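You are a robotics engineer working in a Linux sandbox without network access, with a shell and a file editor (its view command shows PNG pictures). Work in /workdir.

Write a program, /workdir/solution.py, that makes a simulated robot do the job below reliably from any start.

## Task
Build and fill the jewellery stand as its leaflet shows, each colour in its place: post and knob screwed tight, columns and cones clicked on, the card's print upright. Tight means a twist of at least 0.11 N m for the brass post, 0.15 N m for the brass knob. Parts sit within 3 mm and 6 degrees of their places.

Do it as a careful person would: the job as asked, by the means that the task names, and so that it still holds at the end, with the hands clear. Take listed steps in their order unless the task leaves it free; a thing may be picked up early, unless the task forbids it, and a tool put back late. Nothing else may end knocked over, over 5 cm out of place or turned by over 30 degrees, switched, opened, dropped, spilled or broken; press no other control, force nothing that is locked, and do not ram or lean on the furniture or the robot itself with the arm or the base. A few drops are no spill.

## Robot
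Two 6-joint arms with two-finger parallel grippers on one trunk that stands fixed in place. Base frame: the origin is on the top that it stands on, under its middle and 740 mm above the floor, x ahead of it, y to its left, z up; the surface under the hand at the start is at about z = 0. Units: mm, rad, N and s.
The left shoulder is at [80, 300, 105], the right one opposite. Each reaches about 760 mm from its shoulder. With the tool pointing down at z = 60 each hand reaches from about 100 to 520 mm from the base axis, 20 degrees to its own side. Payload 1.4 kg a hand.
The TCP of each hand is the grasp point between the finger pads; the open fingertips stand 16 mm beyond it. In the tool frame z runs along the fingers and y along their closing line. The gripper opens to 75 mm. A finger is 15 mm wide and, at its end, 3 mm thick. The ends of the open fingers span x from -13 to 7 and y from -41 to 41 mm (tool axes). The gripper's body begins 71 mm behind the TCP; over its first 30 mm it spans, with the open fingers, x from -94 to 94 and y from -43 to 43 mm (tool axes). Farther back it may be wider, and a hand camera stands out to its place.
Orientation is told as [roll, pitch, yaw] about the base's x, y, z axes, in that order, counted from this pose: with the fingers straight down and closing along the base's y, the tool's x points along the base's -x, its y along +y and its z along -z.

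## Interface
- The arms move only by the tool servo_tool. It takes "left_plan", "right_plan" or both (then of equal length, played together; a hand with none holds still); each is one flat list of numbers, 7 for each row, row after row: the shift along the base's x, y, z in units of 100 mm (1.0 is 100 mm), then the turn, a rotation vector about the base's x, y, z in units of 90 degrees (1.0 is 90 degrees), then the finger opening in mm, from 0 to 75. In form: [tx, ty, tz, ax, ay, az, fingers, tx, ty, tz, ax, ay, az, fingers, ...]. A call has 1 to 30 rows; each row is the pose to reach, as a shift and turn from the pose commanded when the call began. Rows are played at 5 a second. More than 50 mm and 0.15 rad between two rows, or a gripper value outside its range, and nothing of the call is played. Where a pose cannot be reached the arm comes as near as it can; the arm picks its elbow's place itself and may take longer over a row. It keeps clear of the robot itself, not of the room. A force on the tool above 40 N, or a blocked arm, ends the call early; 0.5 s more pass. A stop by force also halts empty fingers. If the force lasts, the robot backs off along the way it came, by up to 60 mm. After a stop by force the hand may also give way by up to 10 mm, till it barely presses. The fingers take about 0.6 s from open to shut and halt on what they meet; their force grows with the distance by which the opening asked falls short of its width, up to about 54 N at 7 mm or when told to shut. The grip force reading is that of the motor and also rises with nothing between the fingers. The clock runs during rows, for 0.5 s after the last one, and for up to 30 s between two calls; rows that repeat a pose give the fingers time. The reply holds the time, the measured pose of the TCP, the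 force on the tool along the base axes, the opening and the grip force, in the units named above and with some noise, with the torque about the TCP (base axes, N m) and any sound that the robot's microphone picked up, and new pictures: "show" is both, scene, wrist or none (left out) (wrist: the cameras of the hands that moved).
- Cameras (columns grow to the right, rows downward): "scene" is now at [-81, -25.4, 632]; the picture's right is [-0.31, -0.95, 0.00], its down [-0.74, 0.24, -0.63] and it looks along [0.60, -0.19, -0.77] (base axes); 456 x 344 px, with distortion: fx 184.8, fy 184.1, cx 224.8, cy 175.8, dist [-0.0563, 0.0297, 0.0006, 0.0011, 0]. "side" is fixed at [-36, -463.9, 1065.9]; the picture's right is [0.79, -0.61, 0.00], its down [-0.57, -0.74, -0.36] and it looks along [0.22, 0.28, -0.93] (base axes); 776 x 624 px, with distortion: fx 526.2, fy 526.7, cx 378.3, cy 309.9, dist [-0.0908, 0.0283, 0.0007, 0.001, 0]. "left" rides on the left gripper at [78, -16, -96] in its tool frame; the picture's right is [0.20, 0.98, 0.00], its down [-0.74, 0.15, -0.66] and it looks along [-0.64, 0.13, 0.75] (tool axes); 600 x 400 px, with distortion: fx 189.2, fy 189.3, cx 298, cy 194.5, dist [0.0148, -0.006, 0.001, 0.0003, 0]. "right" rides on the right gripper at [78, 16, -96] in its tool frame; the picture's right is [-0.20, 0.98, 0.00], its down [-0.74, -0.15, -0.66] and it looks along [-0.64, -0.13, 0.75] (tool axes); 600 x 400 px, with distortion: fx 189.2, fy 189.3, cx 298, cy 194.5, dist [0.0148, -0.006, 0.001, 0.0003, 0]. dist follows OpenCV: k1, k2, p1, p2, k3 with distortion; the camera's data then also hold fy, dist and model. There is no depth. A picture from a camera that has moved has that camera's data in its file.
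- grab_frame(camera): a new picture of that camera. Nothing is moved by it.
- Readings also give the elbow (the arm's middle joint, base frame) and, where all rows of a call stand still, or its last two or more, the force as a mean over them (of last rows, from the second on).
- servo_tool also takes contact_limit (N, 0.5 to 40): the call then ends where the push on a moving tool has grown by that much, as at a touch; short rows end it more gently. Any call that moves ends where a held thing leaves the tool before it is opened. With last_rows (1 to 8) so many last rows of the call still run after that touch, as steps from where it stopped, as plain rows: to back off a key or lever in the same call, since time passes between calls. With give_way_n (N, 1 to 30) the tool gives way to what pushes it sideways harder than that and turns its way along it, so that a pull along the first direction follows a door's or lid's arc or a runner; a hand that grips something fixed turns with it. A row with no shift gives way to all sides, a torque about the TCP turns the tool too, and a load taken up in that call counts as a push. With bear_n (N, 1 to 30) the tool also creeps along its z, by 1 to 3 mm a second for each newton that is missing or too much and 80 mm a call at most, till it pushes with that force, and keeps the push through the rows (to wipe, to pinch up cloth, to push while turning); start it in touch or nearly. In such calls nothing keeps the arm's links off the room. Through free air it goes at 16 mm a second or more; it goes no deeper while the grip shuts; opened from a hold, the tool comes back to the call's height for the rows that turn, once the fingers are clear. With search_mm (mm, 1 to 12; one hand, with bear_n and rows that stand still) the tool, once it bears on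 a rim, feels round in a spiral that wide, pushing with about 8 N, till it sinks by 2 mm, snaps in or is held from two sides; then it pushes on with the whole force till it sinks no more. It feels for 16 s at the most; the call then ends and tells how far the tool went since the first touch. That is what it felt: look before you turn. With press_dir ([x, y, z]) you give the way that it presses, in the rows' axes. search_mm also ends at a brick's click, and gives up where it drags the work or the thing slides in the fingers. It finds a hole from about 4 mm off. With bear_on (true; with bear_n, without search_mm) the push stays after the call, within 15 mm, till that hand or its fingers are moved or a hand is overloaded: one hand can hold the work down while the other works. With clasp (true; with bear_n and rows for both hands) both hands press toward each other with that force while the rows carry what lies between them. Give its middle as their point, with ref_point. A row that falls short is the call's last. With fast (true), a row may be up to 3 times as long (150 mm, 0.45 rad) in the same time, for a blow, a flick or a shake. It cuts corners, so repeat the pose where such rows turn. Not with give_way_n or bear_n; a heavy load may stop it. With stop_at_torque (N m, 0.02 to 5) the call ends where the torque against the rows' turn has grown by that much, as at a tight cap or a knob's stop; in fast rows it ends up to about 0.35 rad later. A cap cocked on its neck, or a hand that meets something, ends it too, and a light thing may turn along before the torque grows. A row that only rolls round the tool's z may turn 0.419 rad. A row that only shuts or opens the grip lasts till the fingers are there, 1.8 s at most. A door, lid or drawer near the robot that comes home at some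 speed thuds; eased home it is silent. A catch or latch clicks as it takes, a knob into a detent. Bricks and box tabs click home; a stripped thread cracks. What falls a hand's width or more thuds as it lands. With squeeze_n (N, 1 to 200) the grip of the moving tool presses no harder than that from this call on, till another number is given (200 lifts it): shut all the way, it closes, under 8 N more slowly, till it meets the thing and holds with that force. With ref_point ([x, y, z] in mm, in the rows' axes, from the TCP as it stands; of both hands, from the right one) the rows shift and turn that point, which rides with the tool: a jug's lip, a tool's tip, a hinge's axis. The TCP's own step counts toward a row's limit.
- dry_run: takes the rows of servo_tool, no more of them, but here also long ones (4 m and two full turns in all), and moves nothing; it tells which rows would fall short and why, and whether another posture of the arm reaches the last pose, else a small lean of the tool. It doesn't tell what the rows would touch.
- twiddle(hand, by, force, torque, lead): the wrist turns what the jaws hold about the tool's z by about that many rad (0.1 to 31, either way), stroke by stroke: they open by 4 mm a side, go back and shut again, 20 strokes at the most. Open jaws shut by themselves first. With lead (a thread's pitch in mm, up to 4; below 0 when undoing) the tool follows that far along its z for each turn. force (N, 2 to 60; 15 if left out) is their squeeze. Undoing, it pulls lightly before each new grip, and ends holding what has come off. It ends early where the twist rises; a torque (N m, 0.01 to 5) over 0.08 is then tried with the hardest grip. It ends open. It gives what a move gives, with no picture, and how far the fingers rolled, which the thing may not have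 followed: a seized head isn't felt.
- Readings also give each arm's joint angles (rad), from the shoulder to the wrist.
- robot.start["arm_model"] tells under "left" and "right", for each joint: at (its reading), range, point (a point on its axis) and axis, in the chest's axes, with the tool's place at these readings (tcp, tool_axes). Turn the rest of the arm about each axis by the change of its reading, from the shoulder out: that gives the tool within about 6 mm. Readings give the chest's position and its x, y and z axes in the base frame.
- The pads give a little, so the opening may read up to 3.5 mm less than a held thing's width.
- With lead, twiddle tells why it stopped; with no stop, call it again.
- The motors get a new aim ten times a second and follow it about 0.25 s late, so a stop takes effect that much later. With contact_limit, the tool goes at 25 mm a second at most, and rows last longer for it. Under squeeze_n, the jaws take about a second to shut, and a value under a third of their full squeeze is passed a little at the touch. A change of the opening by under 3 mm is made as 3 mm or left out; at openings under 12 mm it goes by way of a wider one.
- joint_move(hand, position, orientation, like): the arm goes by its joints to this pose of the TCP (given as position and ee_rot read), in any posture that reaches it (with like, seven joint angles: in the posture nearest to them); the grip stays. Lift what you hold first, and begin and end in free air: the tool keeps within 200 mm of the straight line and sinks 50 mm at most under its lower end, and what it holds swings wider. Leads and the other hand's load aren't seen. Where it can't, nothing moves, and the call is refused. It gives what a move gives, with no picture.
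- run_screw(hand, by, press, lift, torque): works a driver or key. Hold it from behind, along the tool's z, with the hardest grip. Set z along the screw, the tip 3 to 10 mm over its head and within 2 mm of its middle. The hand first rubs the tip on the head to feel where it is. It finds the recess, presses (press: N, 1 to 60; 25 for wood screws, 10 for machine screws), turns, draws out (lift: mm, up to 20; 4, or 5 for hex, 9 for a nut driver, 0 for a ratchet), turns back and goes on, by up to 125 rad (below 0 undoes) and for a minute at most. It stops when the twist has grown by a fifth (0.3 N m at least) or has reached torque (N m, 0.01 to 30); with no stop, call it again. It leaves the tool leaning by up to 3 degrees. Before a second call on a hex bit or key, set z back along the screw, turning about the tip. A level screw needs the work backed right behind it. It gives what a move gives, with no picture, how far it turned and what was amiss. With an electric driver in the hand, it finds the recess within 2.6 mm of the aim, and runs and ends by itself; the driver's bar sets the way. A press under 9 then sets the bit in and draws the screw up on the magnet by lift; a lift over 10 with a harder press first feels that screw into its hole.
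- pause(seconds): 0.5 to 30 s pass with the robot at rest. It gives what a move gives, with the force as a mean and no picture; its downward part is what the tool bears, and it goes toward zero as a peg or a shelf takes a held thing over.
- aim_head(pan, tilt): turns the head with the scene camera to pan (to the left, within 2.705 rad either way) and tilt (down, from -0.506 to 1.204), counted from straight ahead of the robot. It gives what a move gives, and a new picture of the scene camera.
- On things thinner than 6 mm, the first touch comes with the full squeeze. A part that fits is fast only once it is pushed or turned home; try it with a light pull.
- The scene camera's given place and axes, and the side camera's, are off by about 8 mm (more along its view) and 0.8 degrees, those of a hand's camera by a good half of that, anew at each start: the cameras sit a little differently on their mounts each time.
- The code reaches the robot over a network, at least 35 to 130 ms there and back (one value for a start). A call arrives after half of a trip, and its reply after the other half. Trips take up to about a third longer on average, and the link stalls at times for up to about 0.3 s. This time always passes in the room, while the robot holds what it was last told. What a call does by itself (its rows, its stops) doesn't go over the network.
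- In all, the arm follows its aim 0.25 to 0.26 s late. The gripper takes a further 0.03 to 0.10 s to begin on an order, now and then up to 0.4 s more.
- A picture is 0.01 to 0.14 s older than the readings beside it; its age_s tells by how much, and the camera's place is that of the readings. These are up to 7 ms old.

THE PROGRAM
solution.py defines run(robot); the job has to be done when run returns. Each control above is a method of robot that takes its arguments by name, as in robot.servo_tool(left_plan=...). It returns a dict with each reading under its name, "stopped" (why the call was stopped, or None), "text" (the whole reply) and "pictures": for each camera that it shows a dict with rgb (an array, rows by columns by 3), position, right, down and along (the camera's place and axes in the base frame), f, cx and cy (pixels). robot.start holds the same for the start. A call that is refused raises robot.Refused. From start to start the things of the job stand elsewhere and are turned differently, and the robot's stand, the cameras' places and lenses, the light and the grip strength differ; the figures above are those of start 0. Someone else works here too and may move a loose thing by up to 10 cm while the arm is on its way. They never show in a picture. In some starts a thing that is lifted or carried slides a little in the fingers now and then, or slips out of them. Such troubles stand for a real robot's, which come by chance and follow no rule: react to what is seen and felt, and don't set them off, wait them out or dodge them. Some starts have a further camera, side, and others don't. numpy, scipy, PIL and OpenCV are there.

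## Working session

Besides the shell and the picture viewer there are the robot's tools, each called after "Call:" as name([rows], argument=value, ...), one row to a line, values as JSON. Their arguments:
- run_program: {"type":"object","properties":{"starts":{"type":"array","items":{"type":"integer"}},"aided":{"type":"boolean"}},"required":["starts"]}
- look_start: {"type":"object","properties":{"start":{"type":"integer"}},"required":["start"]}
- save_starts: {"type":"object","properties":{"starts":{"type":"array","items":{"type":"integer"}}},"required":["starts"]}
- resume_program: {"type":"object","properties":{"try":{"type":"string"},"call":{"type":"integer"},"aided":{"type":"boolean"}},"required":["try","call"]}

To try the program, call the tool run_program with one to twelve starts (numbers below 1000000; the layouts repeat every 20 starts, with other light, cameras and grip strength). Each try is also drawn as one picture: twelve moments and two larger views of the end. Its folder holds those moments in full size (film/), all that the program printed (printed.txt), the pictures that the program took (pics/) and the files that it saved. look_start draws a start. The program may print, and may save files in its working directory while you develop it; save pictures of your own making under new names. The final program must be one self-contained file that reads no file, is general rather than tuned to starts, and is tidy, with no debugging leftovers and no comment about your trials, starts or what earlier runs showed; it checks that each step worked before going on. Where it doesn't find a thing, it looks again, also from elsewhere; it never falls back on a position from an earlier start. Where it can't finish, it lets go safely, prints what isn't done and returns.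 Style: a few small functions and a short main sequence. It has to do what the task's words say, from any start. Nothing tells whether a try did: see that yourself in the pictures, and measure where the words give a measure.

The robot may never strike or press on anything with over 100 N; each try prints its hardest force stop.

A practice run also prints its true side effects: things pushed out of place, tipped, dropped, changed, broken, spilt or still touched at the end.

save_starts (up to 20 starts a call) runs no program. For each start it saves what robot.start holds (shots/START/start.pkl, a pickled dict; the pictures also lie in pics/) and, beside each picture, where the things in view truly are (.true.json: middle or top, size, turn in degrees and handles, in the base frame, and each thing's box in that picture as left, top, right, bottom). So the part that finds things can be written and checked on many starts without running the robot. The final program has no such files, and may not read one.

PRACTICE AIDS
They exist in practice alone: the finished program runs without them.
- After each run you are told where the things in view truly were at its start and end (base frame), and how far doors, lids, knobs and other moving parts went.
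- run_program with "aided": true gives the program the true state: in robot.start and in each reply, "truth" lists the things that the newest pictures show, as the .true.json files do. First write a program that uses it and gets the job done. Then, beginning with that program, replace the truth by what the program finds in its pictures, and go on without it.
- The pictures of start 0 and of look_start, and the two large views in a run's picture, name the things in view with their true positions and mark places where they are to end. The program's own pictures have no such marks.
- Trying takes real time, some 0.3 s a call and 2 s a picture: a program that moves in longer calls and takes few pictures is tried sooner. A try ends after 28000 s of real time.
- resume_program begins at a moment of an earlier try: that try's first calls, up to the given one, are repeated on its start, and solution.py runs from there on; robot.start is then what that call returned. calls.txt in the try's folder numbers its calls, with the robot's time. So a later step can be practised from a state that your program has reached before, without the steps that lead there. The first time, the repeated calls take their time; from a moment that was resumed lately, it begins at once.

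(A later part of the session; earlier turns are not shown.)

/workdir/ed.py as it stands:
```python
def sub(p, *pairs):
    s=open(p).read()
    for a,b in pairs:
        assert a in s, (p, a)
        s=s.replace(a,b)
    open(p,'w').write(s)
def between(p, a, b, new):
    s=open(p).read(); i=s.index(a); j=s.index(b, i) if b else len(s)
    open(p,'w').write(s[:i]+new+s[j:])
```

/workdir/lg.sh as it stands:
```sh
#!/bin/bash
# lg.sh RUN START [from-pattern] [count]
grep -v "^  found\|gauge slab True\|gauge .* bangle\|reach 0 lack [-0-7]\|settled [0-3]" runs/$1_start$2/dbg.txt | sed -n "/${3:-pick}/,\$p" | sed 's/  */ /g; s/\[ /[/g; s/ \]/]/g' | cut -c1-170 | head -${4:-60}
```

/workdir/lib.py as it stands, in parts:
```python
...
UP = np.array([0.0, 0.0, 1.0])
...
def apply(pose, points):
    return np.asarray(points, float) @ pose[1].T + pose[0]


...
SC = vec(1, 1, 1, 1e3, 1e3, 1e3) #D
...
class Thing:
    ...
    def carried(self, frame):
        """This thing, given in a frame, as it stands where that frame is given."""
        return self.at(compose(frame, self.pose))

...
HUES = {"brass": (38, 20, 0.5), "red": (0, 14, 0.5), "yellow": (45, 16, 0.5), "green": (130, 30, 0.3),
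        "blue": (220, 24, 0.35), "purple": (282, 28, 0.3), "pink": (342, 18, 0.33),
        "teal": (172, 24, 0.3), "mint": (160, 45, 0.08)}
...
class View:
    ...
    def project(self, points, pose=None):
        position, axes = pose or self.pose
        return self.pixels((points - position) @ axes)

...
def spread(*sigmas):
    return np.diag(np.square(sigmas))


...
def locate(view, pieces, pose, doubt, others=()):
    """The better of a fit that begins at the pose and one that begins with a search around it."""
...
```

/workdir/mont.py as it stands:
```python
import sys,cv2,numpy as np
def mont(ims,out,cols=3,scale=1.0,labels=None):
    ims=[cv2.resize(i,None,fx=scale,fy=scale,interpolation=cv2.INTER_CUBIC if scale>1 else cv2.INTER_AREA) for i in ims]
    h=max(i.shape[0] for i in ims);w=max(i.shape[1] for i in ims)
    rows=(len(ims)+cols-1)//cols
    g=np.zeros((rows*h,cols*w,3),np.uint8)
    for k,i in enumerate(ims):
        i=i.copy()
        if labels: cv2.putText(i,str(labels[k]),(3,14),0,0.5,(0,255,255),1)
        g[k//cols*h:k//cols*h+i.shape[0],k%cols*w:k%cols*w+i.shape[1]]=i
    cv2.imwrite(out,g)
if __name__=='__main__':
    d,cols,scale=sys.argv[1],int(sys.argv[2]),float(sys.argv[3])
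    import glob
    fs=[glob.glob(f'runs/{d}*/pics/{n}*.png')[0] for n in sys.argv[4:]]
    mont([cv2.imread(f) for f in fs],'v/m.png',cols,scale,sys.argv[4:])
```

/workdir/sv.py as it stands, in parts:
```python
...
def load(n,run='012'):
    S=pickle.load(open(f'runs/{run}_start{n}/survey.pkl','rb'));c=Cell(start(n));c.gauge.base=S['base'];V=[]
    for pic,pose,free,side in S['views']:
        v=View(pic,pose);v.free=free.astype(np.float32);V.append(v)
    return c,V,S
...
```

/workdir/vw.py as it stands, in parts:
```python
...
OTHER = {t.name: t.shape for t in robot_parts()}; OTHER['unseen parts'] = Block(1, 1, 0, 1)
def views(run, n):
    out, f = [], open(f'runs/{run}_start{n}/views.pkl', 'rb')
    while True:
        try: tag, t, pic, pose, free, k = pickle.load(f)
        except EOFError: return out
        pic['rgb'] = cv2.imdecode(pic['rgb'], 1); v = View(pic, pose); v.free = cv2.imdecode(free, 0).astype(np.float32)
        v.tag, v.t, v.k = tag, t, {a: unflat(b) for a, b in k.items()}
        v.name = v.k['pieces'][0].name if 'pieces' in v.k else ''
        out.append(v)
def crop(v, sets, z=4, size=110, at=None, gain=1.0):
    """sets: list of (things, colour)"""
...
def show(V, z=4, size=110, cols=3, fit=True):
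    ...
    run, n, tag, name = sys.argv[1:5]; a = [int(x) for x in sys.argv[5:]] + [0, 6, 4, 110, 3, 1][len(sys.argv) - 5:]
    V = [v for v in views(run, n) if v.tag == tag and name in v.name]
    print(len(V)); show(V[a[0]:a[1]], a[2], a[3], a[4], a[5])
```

View /workdir/v/m.png

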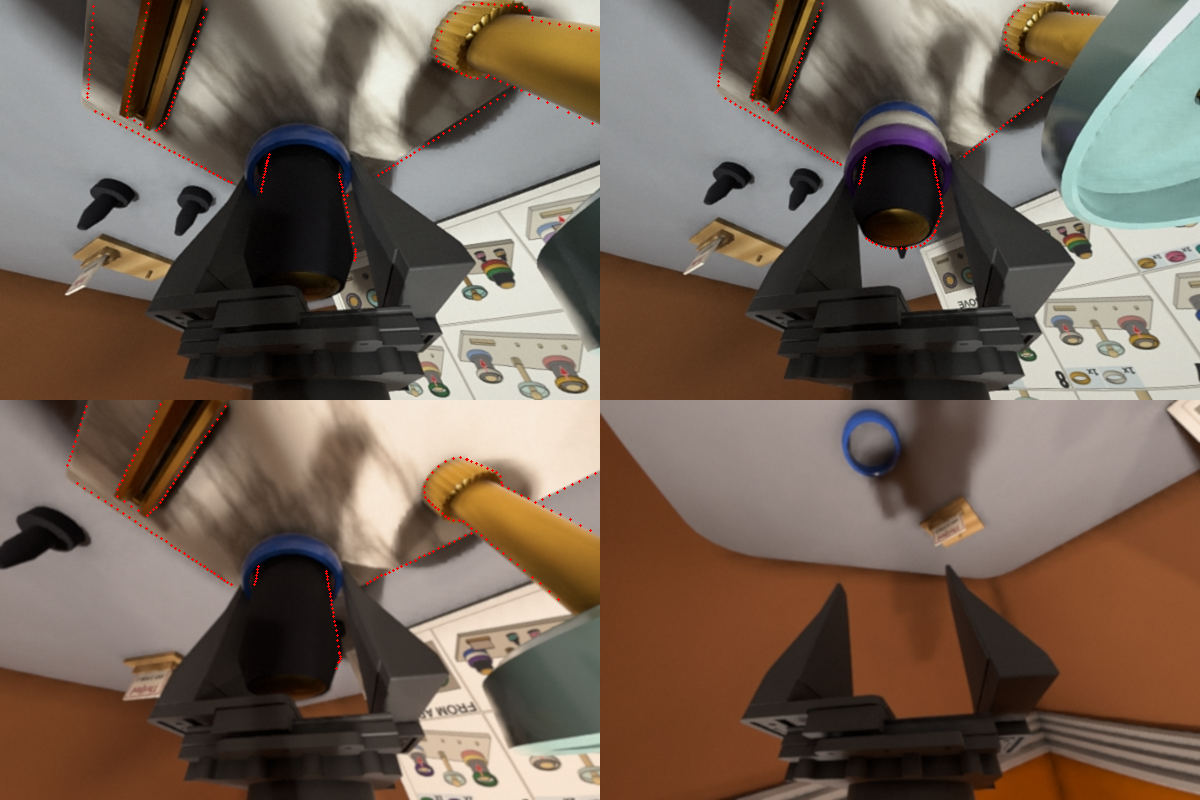

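```bash
cd /workdir; ls runs/015_start4 runs/015_start4/film | head -40; python3 -c "
import json;d=json.load(open('shots/0/pics/000_scene.true.json')) if __import__('os').path.exists('shots/0/pics/000_scene.true.json') else None
print(str(d)[:1500])"; ls shots/0 shots/0/pics
```

```text
runs/015_start4:
calls.txt
dbg.txt
film
film.png
pics
printed.txt
solution.py
views.pkl

runs/015_start4/film:
00_0s.png
01_76s.png
02_113s.png
03_183s.png
04_277s.png
05_426s.png
06_597s.png
07_863s.png
08_1010s.png
09_1246s.png
10_1458s.png
11_1736s.png
{'time_s': 0.0, 'things': [{'name': 'marble base', 'centre': [284.0, -228.0, 19.0], 'size': [300.0, 170.0, 38.0], 'yaw': -83.0, 'tilt': 0, 'foot_top_z': [0.0, 38.0], 'box': [202, 167, 286, 226]}, {'name': 'red bangle', 'centre': [440.0, -31.0, 8.0], 'size': [70.0, 70.0, 16.0], 'yaw': -179.0, 'tilt': 0, 'foot_top_z': [0.0, 16.0], 'box': [180, 170, 196, 183]}, {'name': 'yellow bangle', 'centre': [246.0, -14.0, 8.0], 'size': [70.0, 70.0, 16.0], 'yaw': 174.0, 'tilt': 0, 'foot_top_z': [0.0, 16.0], 'box': [184, 207, 204, 225]}, {'name': 'green bangle', 'centre': [348.0, 115.0, 8.0], 'size': [70.0, 70.0, 16.0], 'yaw': -167.0, 'tilt': 0, 'foot_top_z': [0.0, 16.0], 'box': [147, 195, 165, 211]}, {'name': 'blue bangle', 'centre': [155.0, 117.0, 8.0], 'size': [70.0, 70.0, 16.0], 'yaw': 171.0, 'tilt': 0, 'foot_top_z': [0.0, 16.0], 'box': [150, 240, 172, 262]}, {'name': 'white bangle', 'centre': [536.0, 25.0, 8.0], 'size': [70.0, 70.0, 16.0], 'yaw': 177.0, 'tilt': 0, 'foot_top_z': [0.0, 16.0], 'box': [165, 158, 180, 171]}, {'name': 'purple bangle', 'centre': [351.0, 21.0, 8.0], 'size': [70.0, 70.0, 16.0], 'yaw': 177.0, 'tilt': 0, 'foot_top_z': [0.0, 16.0], 'box': [171, 188, 189, 204]}, {'name': 'gold ring', 'centre': [272.0, 124.0, 5.0], 'size': [24.0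, 23.0, 10.0], 'yaw': 162.0, 'tilt': 0, 'foot_top_z': [0.0, 10.0], 'box': [153, 217, 160, 224]}, {'name': 'pink ring', 'centre': [446.0, 106.0, 5.0], 'size': [24.0, 23.0, 10.0], 'yaw': 150.0, 'tilt': 0, 'foot_top_z': [0.0, 10.0], 'box': [154, 
shots/0:
pics
start.pkl

shots/0/pics:
000_left.json
000_left.png
000_left.true.json
000_right.json
000_right.png
000_right.true.json
000_scene.json
000_scene.png
000_scene.true.json
000_side.json
000_side.png
000_side.true.json
```

```bash
cd /workdir; for s in 6 7 8 11 13; do grep -B7 "TROUBLE Trouble('the fingers do not get down" runs/015_start$s/dbg.txt | grep "pick\|down\|reach\|sight" | grep -v TROUB | sed 's/  */ /g' | cut -c1-130 | head -24; echo; done
```

```text
 reach 0 lack 0 [ 340.6 -505.3 172.7] yaw -0.59 lean 0.15 top 191
pick dish right [ 383.3 -519.2 1.5] cost 0.0 t292
 reach 0 lack 0 [ 381.7 -518.3 20.3] yaw -0.52 lean 0.20 top 112
 sight dish [145] [219] [ 3. -0.4 -3.1 1.7 -1.9 0.1]
 sight dish [112] [188] [-1. -1.8 0.3 0.3 -0.7 0. ]
 down [-0.3 4. -7.3] t304 F[-0.4, 0.5, 4.5] M[0.14, 0.06, 0.08] w74.9 f0 

 reach 0 lack -15 [ 339.7 -517.4 186.7] yaw -0.60 lean 0.28 top 184
pick dish right [ 415.9 -545.1 -3.4] cost 0.6 t344
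 reach 0 lack 0 [ 414.3 -544.2 15.5] yaw -0.52 lean 0.20 top 106
 sight dish [102] [183] [-2.3 2.8 3.1 3.2 -1.2 0.4]
 sight dish [122] [199] [-1.2 -1.2 1.2 1.7 -1.4 -0. ]
 down [-0.4 -1.8 -4.7] t357 F[0.1, 1.2, 1.2] M[0.0, 0.02, -0.04] w74.9 f0 
 reach 0 lack -15 [ 339.9 -517.5 186.7] yaw -0.60 lean 0.28 top 184
pick dish right [ 414.2 -548.8 -5.5] cost 0.9 t365
 reach 0 lack 0 [ 412.4 -548.8 13.4] yaw -0.00 lean 0.20 top 106
 sight dish [104] [206] [ 6.5 2.5 -1.6 -0.8 -0. -0.3]
 sight dish [113] [203] [-2. 0.7 1.4 -0.5 -0.7 -0. ]
 down [-4.8 1.2 -6.6] t379 F[4.6, -2.2, 5.7] M[0.23, 0.1, -0.04] w74.9 f0 
 reach 0 lack 2 [ 438. -437.8 225.6] yaw -0.30 lean 0.41 top 222
pick column right [ 586.8 -460.6 -1.9] cost 3.8 t849
 reach 0 lack 0 [ 586.7 -460.6 48.2] yaw -0.00 lean 0.70 top 100
 sight column [200] [217] [-3.2 1.3 4. 3.8 -1.8 1.1]
 sight column [196] [215] [-2.6 -0.7 0.4 0.6 -0.6 0. ]
 down [-3. -0.7 -3.9] t860 F[-0.2, -0.5, 3.9] M[0.12, 0.06, 0.02] w74.5 f0 
 reach 0 lack -15 [ 439.1 -437.2 225.6] yaw -0.30 lean 0.41 top 222
pick column right [ 583.3 -460.7 0. ] cost 3.8 t869
 reach 0 lack 0 [ 583.2 -460.7 50.1] yaw -0.00 lean 0.70 top 101
 sight column [187] [217] [ 1.3 0.3 3. -2.8 -1.6 0. ]
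 sight column [196] [217] [-2.8 1.8 -0.4 2.2 -0.8 0.1]
 down [-8.7 1.8 -6.6] t884 F[1.2, -1.7, 3.7] M[0.14, -0.2, 0.14] w74.9 f0 

 reach 0 lack 2 [ 387.9 -553.7 183.4] yaw -0.62 lean 0.28 top 185
pick column right [ 455.5 -579.3 2.8] cost 1.2 t847
 reach 0 lack 0 [ 455.1 -579.1 53.8] yaw -0.52 lean 0.40 top 113
 sight column [221] [221] [-0.2 -1. -1.3 -0.7 0.3 -0.3]
 sight column [219] [219] [-0.7 -0.4 0.4 -0.2 -0.8 0.1]
 down [-4.8 -1.5 -4.2] t857 F[-4.7, 4.5, -1.2] M[-0.02, -0.08, -0.01] w74.6 f0 

 reach 0 lack -15 [368.4 194.2 207.8] yaw -0.39 lean 0.28 top 207
pick white bangle left [451.4 140.1 -1.9] cost 0.0 t682
 reach 0 lack 0 [449.4 140.7 16.4] yaw -0.26 lean 0.20 top 40
 sight white bangle [249] [282] [-0.8 0.9 5. 0.6 6.3 1.2]
 sight white bangle [264] [285] [-0.7 -0.1 1. -0.8 5.1 0.2]
 down [-1.7 0.6 -4.2] t690 F[0.2, 0.7, 1.4] M[0.05, 0.03, -0.02] w74.9 f0 

 reach 0 lack -15 [422.6 121.2 184.4] yaw -0.50 lean 0.28 top 185
pick white bangle left [486.3 76.7 0.3] cost 0.3 t1031
 reach 0 lack 0 [483.5 78.4 18.9] yaw -0.52 lean 0.30 top 45
 sight white bangle [237] [263] [-0.7 -1.7 0.1 -0.5 -1.8 0. ]
 sight white bangle [228] [269] [-0. -0. 1.5 -1.1 -2.7 0. ]
 down [-3.2 0.8 -3.3] t1042 F[-2.0, 1.1, -0.4] M[0.04, 0.04, 0.06] w75.1 f0 
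```

```bash
cd /workdir; ./lg.sh 015 13 "pick gold" 12;  ./lg.sh 015 13 "pick pink" 9; ./lg.sh 015 13 "put teal" 22 ; ./lg.sh 015 12 "pick gold" 10; grep -h "found .* ring" runs/015_start1[23]/dbg.txt | cut -c1-140; python3 - <<'E'
import vw,cv2,numpy as np
V=[]
W=vw.views('015',13); V+=[v for v in W if v.tag=='sight' and 'gold' in v.name][:2]+[v for v in W if v.tag=='sight' and 'pink' in v.name][:2]+[v for v in W if v.tag=='held' and 'teal' in v.name][2:5:2]
W=vw.views('015',12); V+=[v for v in W if v.tag=='sight' and 'gold' in v.name][:2]
vw.show(V,3,100,4)
E
```

```text
pick gold ring left [218. 128.4 1.8] cost 0.0 t1386
 sight gold ring [38] [104] [-4.6 1.5 8.6 -0.1 0.1 0.]
TROUBLE Trouble('the gold ring is not where it was') t1387
pick gold ring left [219.3 127.5 0.2] cost 0.0 t1392
 sight gold ring [40] [104] [0. 0.1 4.2 -0.2 -0.1 -0.]
TROUBLE Trouble('the gold ring is not where it was') t1394
TROUBLE Trouble('the gold ring is not to be found') t1529
pick gold ring left [218.8 127.5 0.1] cost 0.0 t1541
 sight gold ring [43] [106] [-4.4 1.6 9.6 -0.1 -0.1 0.]
 sight gold ring [44] [106] [-1.6 2.1 1.4 -0.3 0.2 -0.]
 down [2.4 0.2 0.3] t1550 F[-0.9, 0.2, 1.9] M[0.02, 0.06, -0.04] w42.2 f0 
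 shut t1551 F[-0.2, -0.1, 1.2] M[0.0, 0.05, -0.02] w0.0 f45 
pick pink ring left [419.6 162.2 4.] cost 0.0 t1559
 sight pink ring [87] [108] [0.6 -1.3 -1.3 -0.3 -0.1 0.]
 sight pink ring [89] [104] [-0.7 -0.3 0.9 0.3 -0.4 -0.]
 settled 4 [-0.6 0.4 -1.4] [-0.1 -6.6 0.1 -6.5 -3.5 -4.1]
 down [-0.2 0.2 -1.9] t1570 F[-0.8, -0.1, 2.4] M[-0.03, 0.04, 0.07] w42.5 f0 
 shut t1571 F[-0.2, -1.0, 4.5] M[0.05, 0.06, 0.02] w0.0 f39 
TROUBLE Trouble('the fingers have not got the pink ring') t1573
pick pink ring left [423. 161.1 6.3] cost 0.0 t1577
 sight pink ring [82] [104] [0.8 -0.9 -2.1 0.4 0.2 -0.]
put teal ring t1660
 held [23] [41] [0.3 -0.1 0.2 1.3 -33.6 -0.] [23] [-0.1 -0.1 1.4 1.1 -71.8 0.1] w 22.6
 held [24] [42] [0.4 0.1 0.5 -0.4 -36.3 -0.5] [27] [-0. -0. 1.8 1.1 -86.1 -0.] w 22.6
 sink 30.5 31.5 [2.2, 0.1, 2.2]
 sink 27.5 27.0 [-1.1, 0.6, 2.6]
 sink 24.5 23.5 [-0.6, -1.5, 2.9]
 sink 21.5 20.1 [0.6, 1.7, 1.2]
 sink 6.5 13.7 [-4.2, -0.8, 9.6]
 sink 3.5 11.9 [-3.9, -3.2, 11.1]
 sink 0.5 10.9 [-4.0, -3.0, 13.9]
 laid [2.4 -0.8 10.9] t1674 F[-4.0, -3.0, 13.9] M[0.42, -0.83, -0.1] w22.6 f58 
TROUBLE Trouble('the teal ring does not go down') t1674
aside teal ring right [305. -450. 0.] gap 53
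 held [35] [41] [0.4 -0.2 0.2 3.2 -42.7 0.2] [36] [-0.3 -0.3 1.6 3.3 -64. 0.5] w 22.6
 sink 11.0 10.4 [1.3, -0.5, 2.4]
 sink 8.0 10.5 [-0.2, 0.2, 1.4]
 sink 5.0 5.9 [0.8, 0.6, 1.6]
 sink 2.0 4.1 [0.2, 0.9, 2.5]
 sink -1.0 1.4 [1.6, -0.5, 1.9]
 sink -4.0 -0.7 [-0.5, 1.2, 4.0]
 sink -7.0 -0.9 [-0.6, -0.1, 6.6]
pick teal ring right [308.6 -452. -3.] cost 1.9 t1694
pick gold ring left [231.6 146.1 4.2] cost 0.2 t1805
 sight gold ring [44] [104] [1.1 0.7 5.3 -0.1 0.1 0.]
 sight gold ring [46] [104] [0.1 1.7 1.1 0. -0.1 -0.]
 down [0.3 0.1 1.2] t1812 F[-0.6, 0.1, 1.8] M[0.05, 0.01, -0.02] w42.0 f0 
 shut t1813 F[-1.4, -0.6, 5.6] M[0.03, 0.05, -0.03] w0.0 f44 
TROUBLE Trouble('the fingers have not got the gold ring') t1815
pick gold ring left [222.3 140.4 5.5] cost 0.0 t1819
 sight gold ring [35] [104] [-2.1 -0.8 7.1 -0.2 -0.1 -0.]
TROUBLE Trouble('the gold ring is not where it was') t1822
pick gold ring left [225.5 138.8 0.5] cost 0.0 t1828
  found gold ring [235.8 147.7   0.1] [(30, 0.95, 0), (19, 1.0, 16), (19, 1.0, 15), (10, 0.98, 17)]
  found pink ring [298.7 171.2   0.3] [(16, 0.97, 0), (9, 0.64, 21), (7, 0.8, 5), (7, 0.8, 7)]
  found teal ring [256.5 195.3  -0.1] [(15, 0.74, 0), (12, 0.98, 23), (8, 1.0, 18), (7, 0.97, 17)]
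  found gold ring [225.6 138.7  -0.1] [(54, 0.93, 0)]
  found gold ring [ 421.7 -337.6    0.3] [(2, 0.61, 0)]
  found gold ring [ 428.6 -335.7    0.6] [(1, 0.56, 0)]
  found gold ring [220.7 129.    0.1] [(33, 0.94, 0), (19, 0.93, 6)]
  found pink ring [422.3 152.9  -0.7] [(17, 0.99, 0), (17, 0.81, 4), (17, 0.81, 6), (14, 0.84, 3)]
  found teal ring [302.3 237.5  -0.3] [(16, 0.79, 0), (15, 0.78, 2), (14, 0.89, 9)]
  found gold ring [218.7 127.4  -0. ] [(40, 0.82, 0)]
  found gold ring [218.  127.9   0.3] [(58, 0.95, 0)]
```

View /workdir/v/m.png

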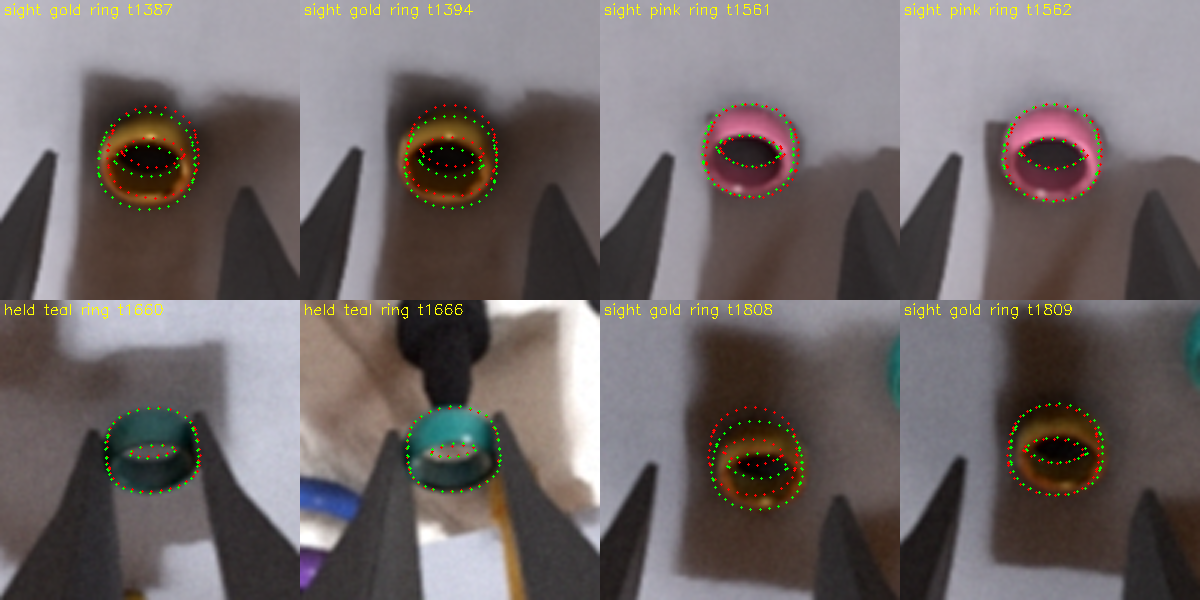

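```bash
cd /workdir
python3 - <<'E'
import vw,cv2,numpy as np,pickle
from lib import *
from mont import mont
V=[]
for n in range(4,14):
    W=vw.views('015',n)
    V+=[(n,v) for v in W if v.tag in('sight','held','placed') and v.name in('knob','gold ring','post','holder','dish','pink ring','teal ring','cone','card')]
print(len(V))
pickle.dump([(n,v.tag,v.t,v.name) for n,v in V],open('/tmp/idx.pkl','wb'))
ims=[];lab=[]
for name in ('knob','gold ring'):
  for n in range(4,14):
    c=[v for m,v in V if m==n and v.tag=='sight' and v.name==name and v.k['doubt']<10]
    if not c: continue
    v=c[0]; t=v.k['pieces'][0].carried(v.k['pose']); p=v.project(apply(t.pose,UP*t.shape.height/2)).astype(int)
    im=v.picture['rgb'][p[1]-35:p[1]+35,p[0]-35:p[0]+35].astype(int)
    ims.append(cv2.resize(np.uint8(im[...,::-1]),None,fx=2.5,fy=2.5,interpolation=cv2.INTER_CUBIC)); lab.append(str(n))
    R,G,B=im[...,0],im[...,1],im[...,2]
    ims.append(cv2.cvtColor(cv2.resize(np.uint8(np.clip((np.log((R+G)/2+10)-np.log(B+10))*170,0,255)),None,fx=2.5,fy=2.5,interpolation=cv2.INTER_CUBIC),cv2.COLOR_GRAY2BGR)); lab.append('')
mont(ims,'v/m.png',8,1,lab)
E
```

```text
bash:  5459 Killed                     python3 - <<'E'
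import vw,cv2,numpy as np,pickle
from lib import *
from mont import mont
V=[]
for n in range(4,14):
    W=vw.views('015',n)
    V+=[(n,v) for v in W if v.tag in('sight','held','placed') and v.name in('knob','gold ring','post','holder','dish','pink ring','teal ring','cone','card')]
print(len(V))
pickle.dump([(n,v.tag,v.t,v.name) for n,v in V],open('/tmp/idx.pkl','wb'))
ims=[];lab=[]
for name in ('knob','gold ring'):
  for n in range(4,14):
    c=[v for m,v in V if m==n and v.tag=='sight' and v.name==name and v.k['doubt']<10]
    if not c: continue
    v=c[0]; t=v.k['pieces'][0].carried(v.k['pose']); p=v.project(apply(t.pose,UP*t.shape.height/2)).astype(int)
    im=v.picture['rgb'][p[1]-35:p[1]+35,p[0]-35:p[0]+35].astype(int)
    ims.append(cv2.resize(np.uint8(im[...,::-1]),None,fx=2.5,fy=2.5,interpolation=cv2.INTER_CUBIC)); lab.append(str(n))
    R,G,B=im[...,0],im[...,1],im[...,2]
    ims.append(cv2.cvtColor(cv2.resize(np.uint8(np.clip((np.log((R+G)/2+10)-np.log(B+10))*170,0,255)),None,fx=2.5,fy=2.5,interpolation=cv2.INTER_CUBIC),cv2.COLOR_GRAY2BGR)); lab.append('')
mont(ims,'v/m.png',8,1,lab)
E
```

View /workdir/v/m.png

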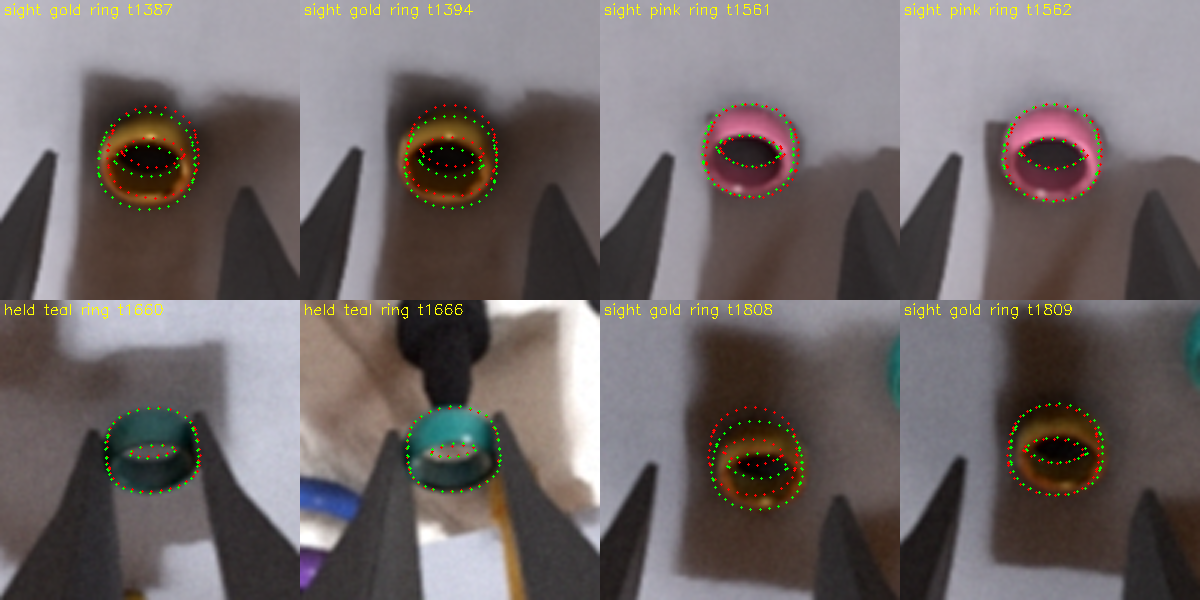

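```bash
cd /workdir; python3 - <<'E'
from ed import *
sub('vw.py',("def views(run, n):","def views(run, n, tags=None, names=None, limit=10**6, close=False):"),
("        except EOFError: return out\n","        except EOFError: return out\n        if len(out) >= limit: return out\n        if tags and tag not in tags: continue\n        if names and not ('pieces' in k and any(x in k['pieces'][0][1] for x in ([names] if isinstance(names, str) else names))): continue\n        if close and np.ndim(k.get('doubt', 0)) == 0 and k.get('doubt', 0) >= 10: continue\n"),
("V = [v for v in views(run, n) if v.tag == tag and name in v.name]","V = views(run, n, [tag], name)"))
E
python3 - <<'E'
import vw,cv2,numpy as np,pickle
from lib import *
from mont import mont
ims=[];lab=[]
for name in ('knob','gold ring'):
  for n in range(4,14):
    c=vw.views('015',n,['sight'],name,1,True)
    if not c: continue
    v=c[0]; t=v.k['pieces'][0].carried(v.k['pose']); p=v.project(apply(t.pose,UP*t.shape.height/2)).astype(int)
    im=v.picture['rgb'][p[1]-35:p[1]+35,p[0]-35:p[0]+35].astype(int)
    ims.append(cv2.resize(np.uint8(im[...,::-1]),None,fx=2.5,fy=2.5,interpolation=cv2.INTER_CUBIC)); lab.append(str(n))
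    R,G,B=im[...,0],im[...,1],im[...,2]
    ims.append(cv2.cvtColor(cv2.resize(np.uint8(np.clip((np.log((R+G)/2+10)-np.log(B+10))*170,0,255)),None,fx=2.5,fy=2.5,interpolation=cv2.INTER_CUBIC),cv2.COLOR_GRAY2BGR)); lab.append('')
mont(ims,'v/m.png',8,1,lab)
E
```

```text
(no output)
```

View /workdir/v/m.png

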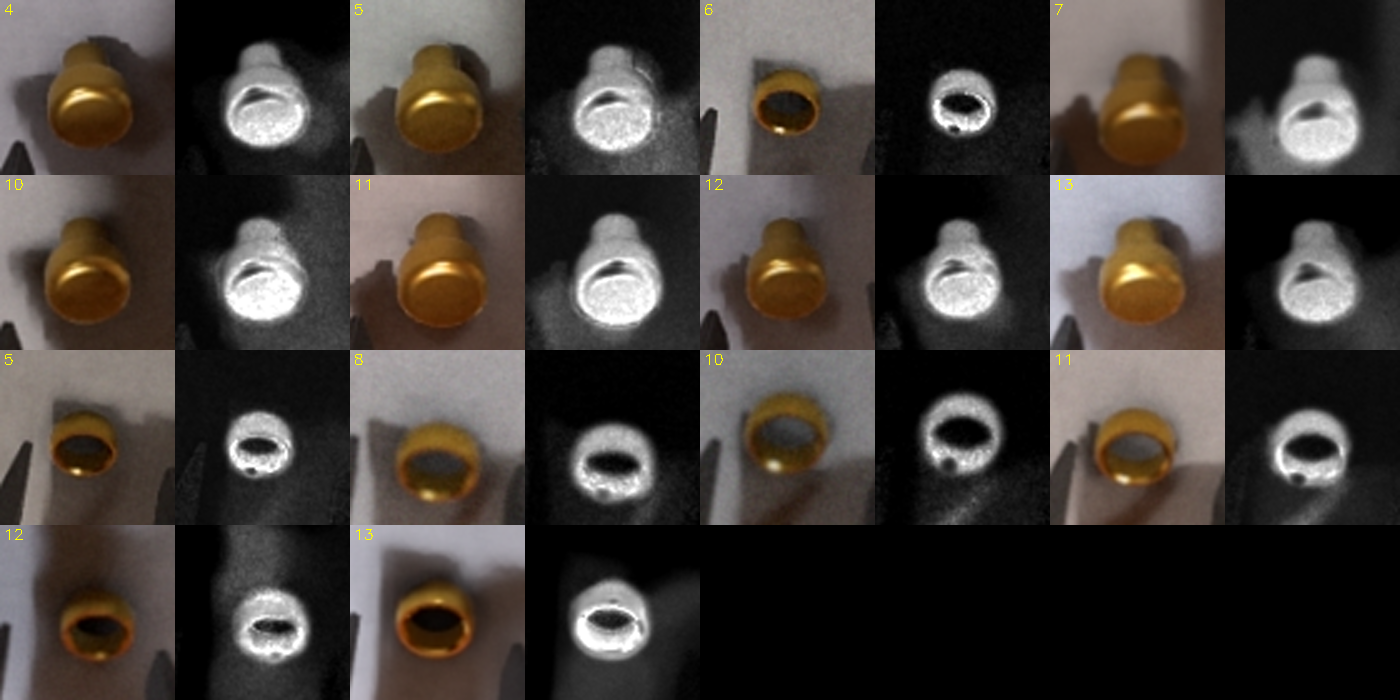

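```bash
cd /workdir; cat > bench.py <<'E'
import vw, sys, importlib
from lib import *
def doubt_of(k):
    d = k['doubt']
    return d if np.ndim(d) else spread(d, d, min(d, 3), .004, .004, d / 200)
def retint(x):
    for t in x:
        if t.name == 'holder' and 'wood' in HUES: t.tint = 'wood'
        if t.name == 'slab' and 'marble' in open('lib.py').read(): pass
    return x
def group(tag, name, run='015', starts=range(4, 14), per=2):
    out = []
    for n in starts:
        for v in vw.views(run, n, [tag], name, per, True):
            k = v.k; f = locate(v, retint(k['pieces']), k['pose'], doubt_of(k), retint(k['others']))
            out.append((n, f.share, f.matched.sum(), f.halo[0], *(f.change * SC)))
    return np.array(out)
if __name__ == '__main__':
    for g in sys.argv[1:]:
        tag, name = g.split(':'); a = group(tag, name)
        print('%-18s n%3d share %.2f min %.2f  <.6:%2d matched %3.0f halo %.2f change' % (g, len(a), a[:, 1].mean(), a[:, 1].min(), (a[:, 1] < .6).sum(), a[:, 2].mean(), a[:, 3].mean()), a[:, 4:9].mean(0), a[:, 4:9].std(0))
E
cp lib.py lib_015.py; cp -r src src_015; G="sight:knob sight:gold sight:holder held:post held:knob held:gold placed:post placed:knob placed:gold"; time python3 bench.py $G; cat sf.py; cat ed.py
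```

```text
sight:knob         n 15 share 0.50 min 0.31  <.6:12 matched  50 halo 0.06 change [-0.4 -0.   0.1 -0.2  0.9] [0.8 1.5 1.8 0.5 0.7]
sight:gold         n 12 share 0.61 min 0.37  <.6: 5 matched  64 halo 0.05 change [-0.2 -0.1  2.7 -0.4 -0.5] [2.2 1.2 2.6 0.5 0.8]
sight:holder       n 20 share 0.63 min 0.50  <.6: 6 matched 235 halo -0.18 change [-0.7  0.3  0.6 -7.5 -1.2] [1.  1.2 1.1 3.3 2.7]
held:post          n 20 share 0.56 min 0.37  <.6:11 matched  66 halo -0.08 change [-0.6 -0.2 -0.1 -0.1  0.3] [ 0.7  0.6  1.2 11.  19.2]
held:knob          n 12 share 0.71 min 0.16  <.6: 2 matched  28 halo -0.08 change [-0.1 -0.5  0.7 -8.5  5.4] [0.8 0.7 0.6 9.3 8.9]
held:gold          n  8 share 0.56 min 0.40  <.6: 6 matched  25 halo -0.06 change [ 0.3 -0.   0.   2.7 -1.9] [0.4 0.5 0.7 6.1 8.6]
placed:post        n 20 share 0.60 min 0.01  <.6:11 matched 104 halo -0.05 change [ 0.2  0.1  2.3 -1.7 -0.4] [0.2 0.5 3.8 3.4 4.8]
placed:knob        n 12 share 0.48 min 0.07  <.6: 9 matched  38 halo -0.15 change [ 0.2  0.4  5.8 -3.3  1.7] [0.3 0.3 3.5 2.7 2.5]
placed:gold        n  5 share 0.39 min 0.32  <.6: 5 matched  28 halo 0.15 change [ 1.4 -0.3  0.1 -0.2 -0.2] [0.4 0.5 0.  0.5 0.8]
from vw import *
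from scipy.spatial import cKDTree
np.set_printoptions(precision=2)
def jointfit(make,x0,views,sig,reaches=(4,3,3,2,2,2,1.5),halo=.3):
    """make(x)->shape; v.B prior pose, v.D doubt, v.O others, v.tint; per-view pose and halo are marginalised"""
    x0=np.array(x0,float);x=x0.copy();sig=np.array(sig,float)
    for v in views: v.ch=None
    for reach in reaches:
        H=np.diag(1/sig**2);g=(x-x0)/sig**2;res=[];sh=[];ha=[]
        Ds=[make(x+e*.05) for e in np.eye(len(x))];S0=make(x)
        for v in views:
            p=Thing('x',S0,v.tint);f=Fit(v,[p],v.B,v.D,v.O,reaches=(reach,),start=v.ch);v.ch=f.change;v.f=f;sh.append(f.share);ha.append(f.halo[0])
            if f.share<.35: continue
            t=p.at(f.pose);P,N=open_outline(v,t,v.O,t.shape.step)
            px,o=v.trace(P,N);fo,w=v.edges(t.tint,px,o,reach);r=((px-fo)*o).sum(1)+f.halo[0];J=np.zeros((len(P),len(x)))
            for k,d in enumerate(Ds):
                P2,N2=Thing('x',d,v.tint,*f.pose).outline(v.pose[0],t.shape.step)
                j=cKDTree(np.c_[P2,N2*5]).query(np.c_[P,N*5])[1]
                P2=P+N*((P2[j]-P)*(N+N2[j])/2).sum(1)[:,None]
                J[:,k]=np.clip(((v.project(P2)-px)*o).sum(1)/.05,-4,4)
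            push=np.stack([((v.project(P+.01*e)-px)*o).sum(1) for e in EYE],1)/.01
            w=np.sqrt(w/(1+(4*r/reach)**2))/EDGE_NOISE;Jx=J*w[:,None];Jp=np.c_[push,np.cross(P-f.pose[0],push),np.ones(len(P))]*w[:,None];b=r*w
            W=block_diag(np.linalg.inv(v.D),1/halo**2);C=np.linalg.inv(Jp.T@Jp+W);res.append(b)
            H+=Jx.T@Jx-Jx.T@Jp@C@Jp.T@Jx;g+=Jx.T@b-Jx.T@Jp@C@(Jp.T@b+W@np.r_[v.ch,f.halo[0]])
        x=x-np.linalg.solve(H,g)
    b=np.concatenate(res);print(len(res),'rms',np.sqrt((b[b!=0]**2).mean()).round(2),'share',np.mean(sh).round(2),'halo',np.mean(ha).round(2),np.std(ha).round(2),x,'+-',np.sqrt(np.diag(np.linalg.inv(H))))
    return x
def gather(runs,name,tags=('sight',)):
    V=[]
    for r,n in runs:
        for v in views(r,n):
            if v.tag in tags and name in v.name and v.k['pose'][0][2]<9+200*(v.tag!='sight'):
                v.B,v.O,v.tint=v.k['pose'],v.k['others'],v.k['pieces'][0].tint;v.D=spread(4,4,3,.006,.006,.001) if v.tag=='sight' else v.k['doubt']
                if v.tag=='sight': v.B=(v.B[0],EYE)
                V.append(v)
    return V
def sub(p, *pairs):
    s=open(p).read()
    for a,b in pairs:
        assert a in s, (p, a)
        s=s.replace(a,b)
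    open(p,'w').write(s)
def between(p, a, b, new):
    s=open(p).read(); i=s.index(a); j=s.index(b, i) if b else len(s)
    open(p,'w').write(s[:i]+new+s[j:])
real	0m14.020s
user	0m13.925s
sys	0m0.839s
```

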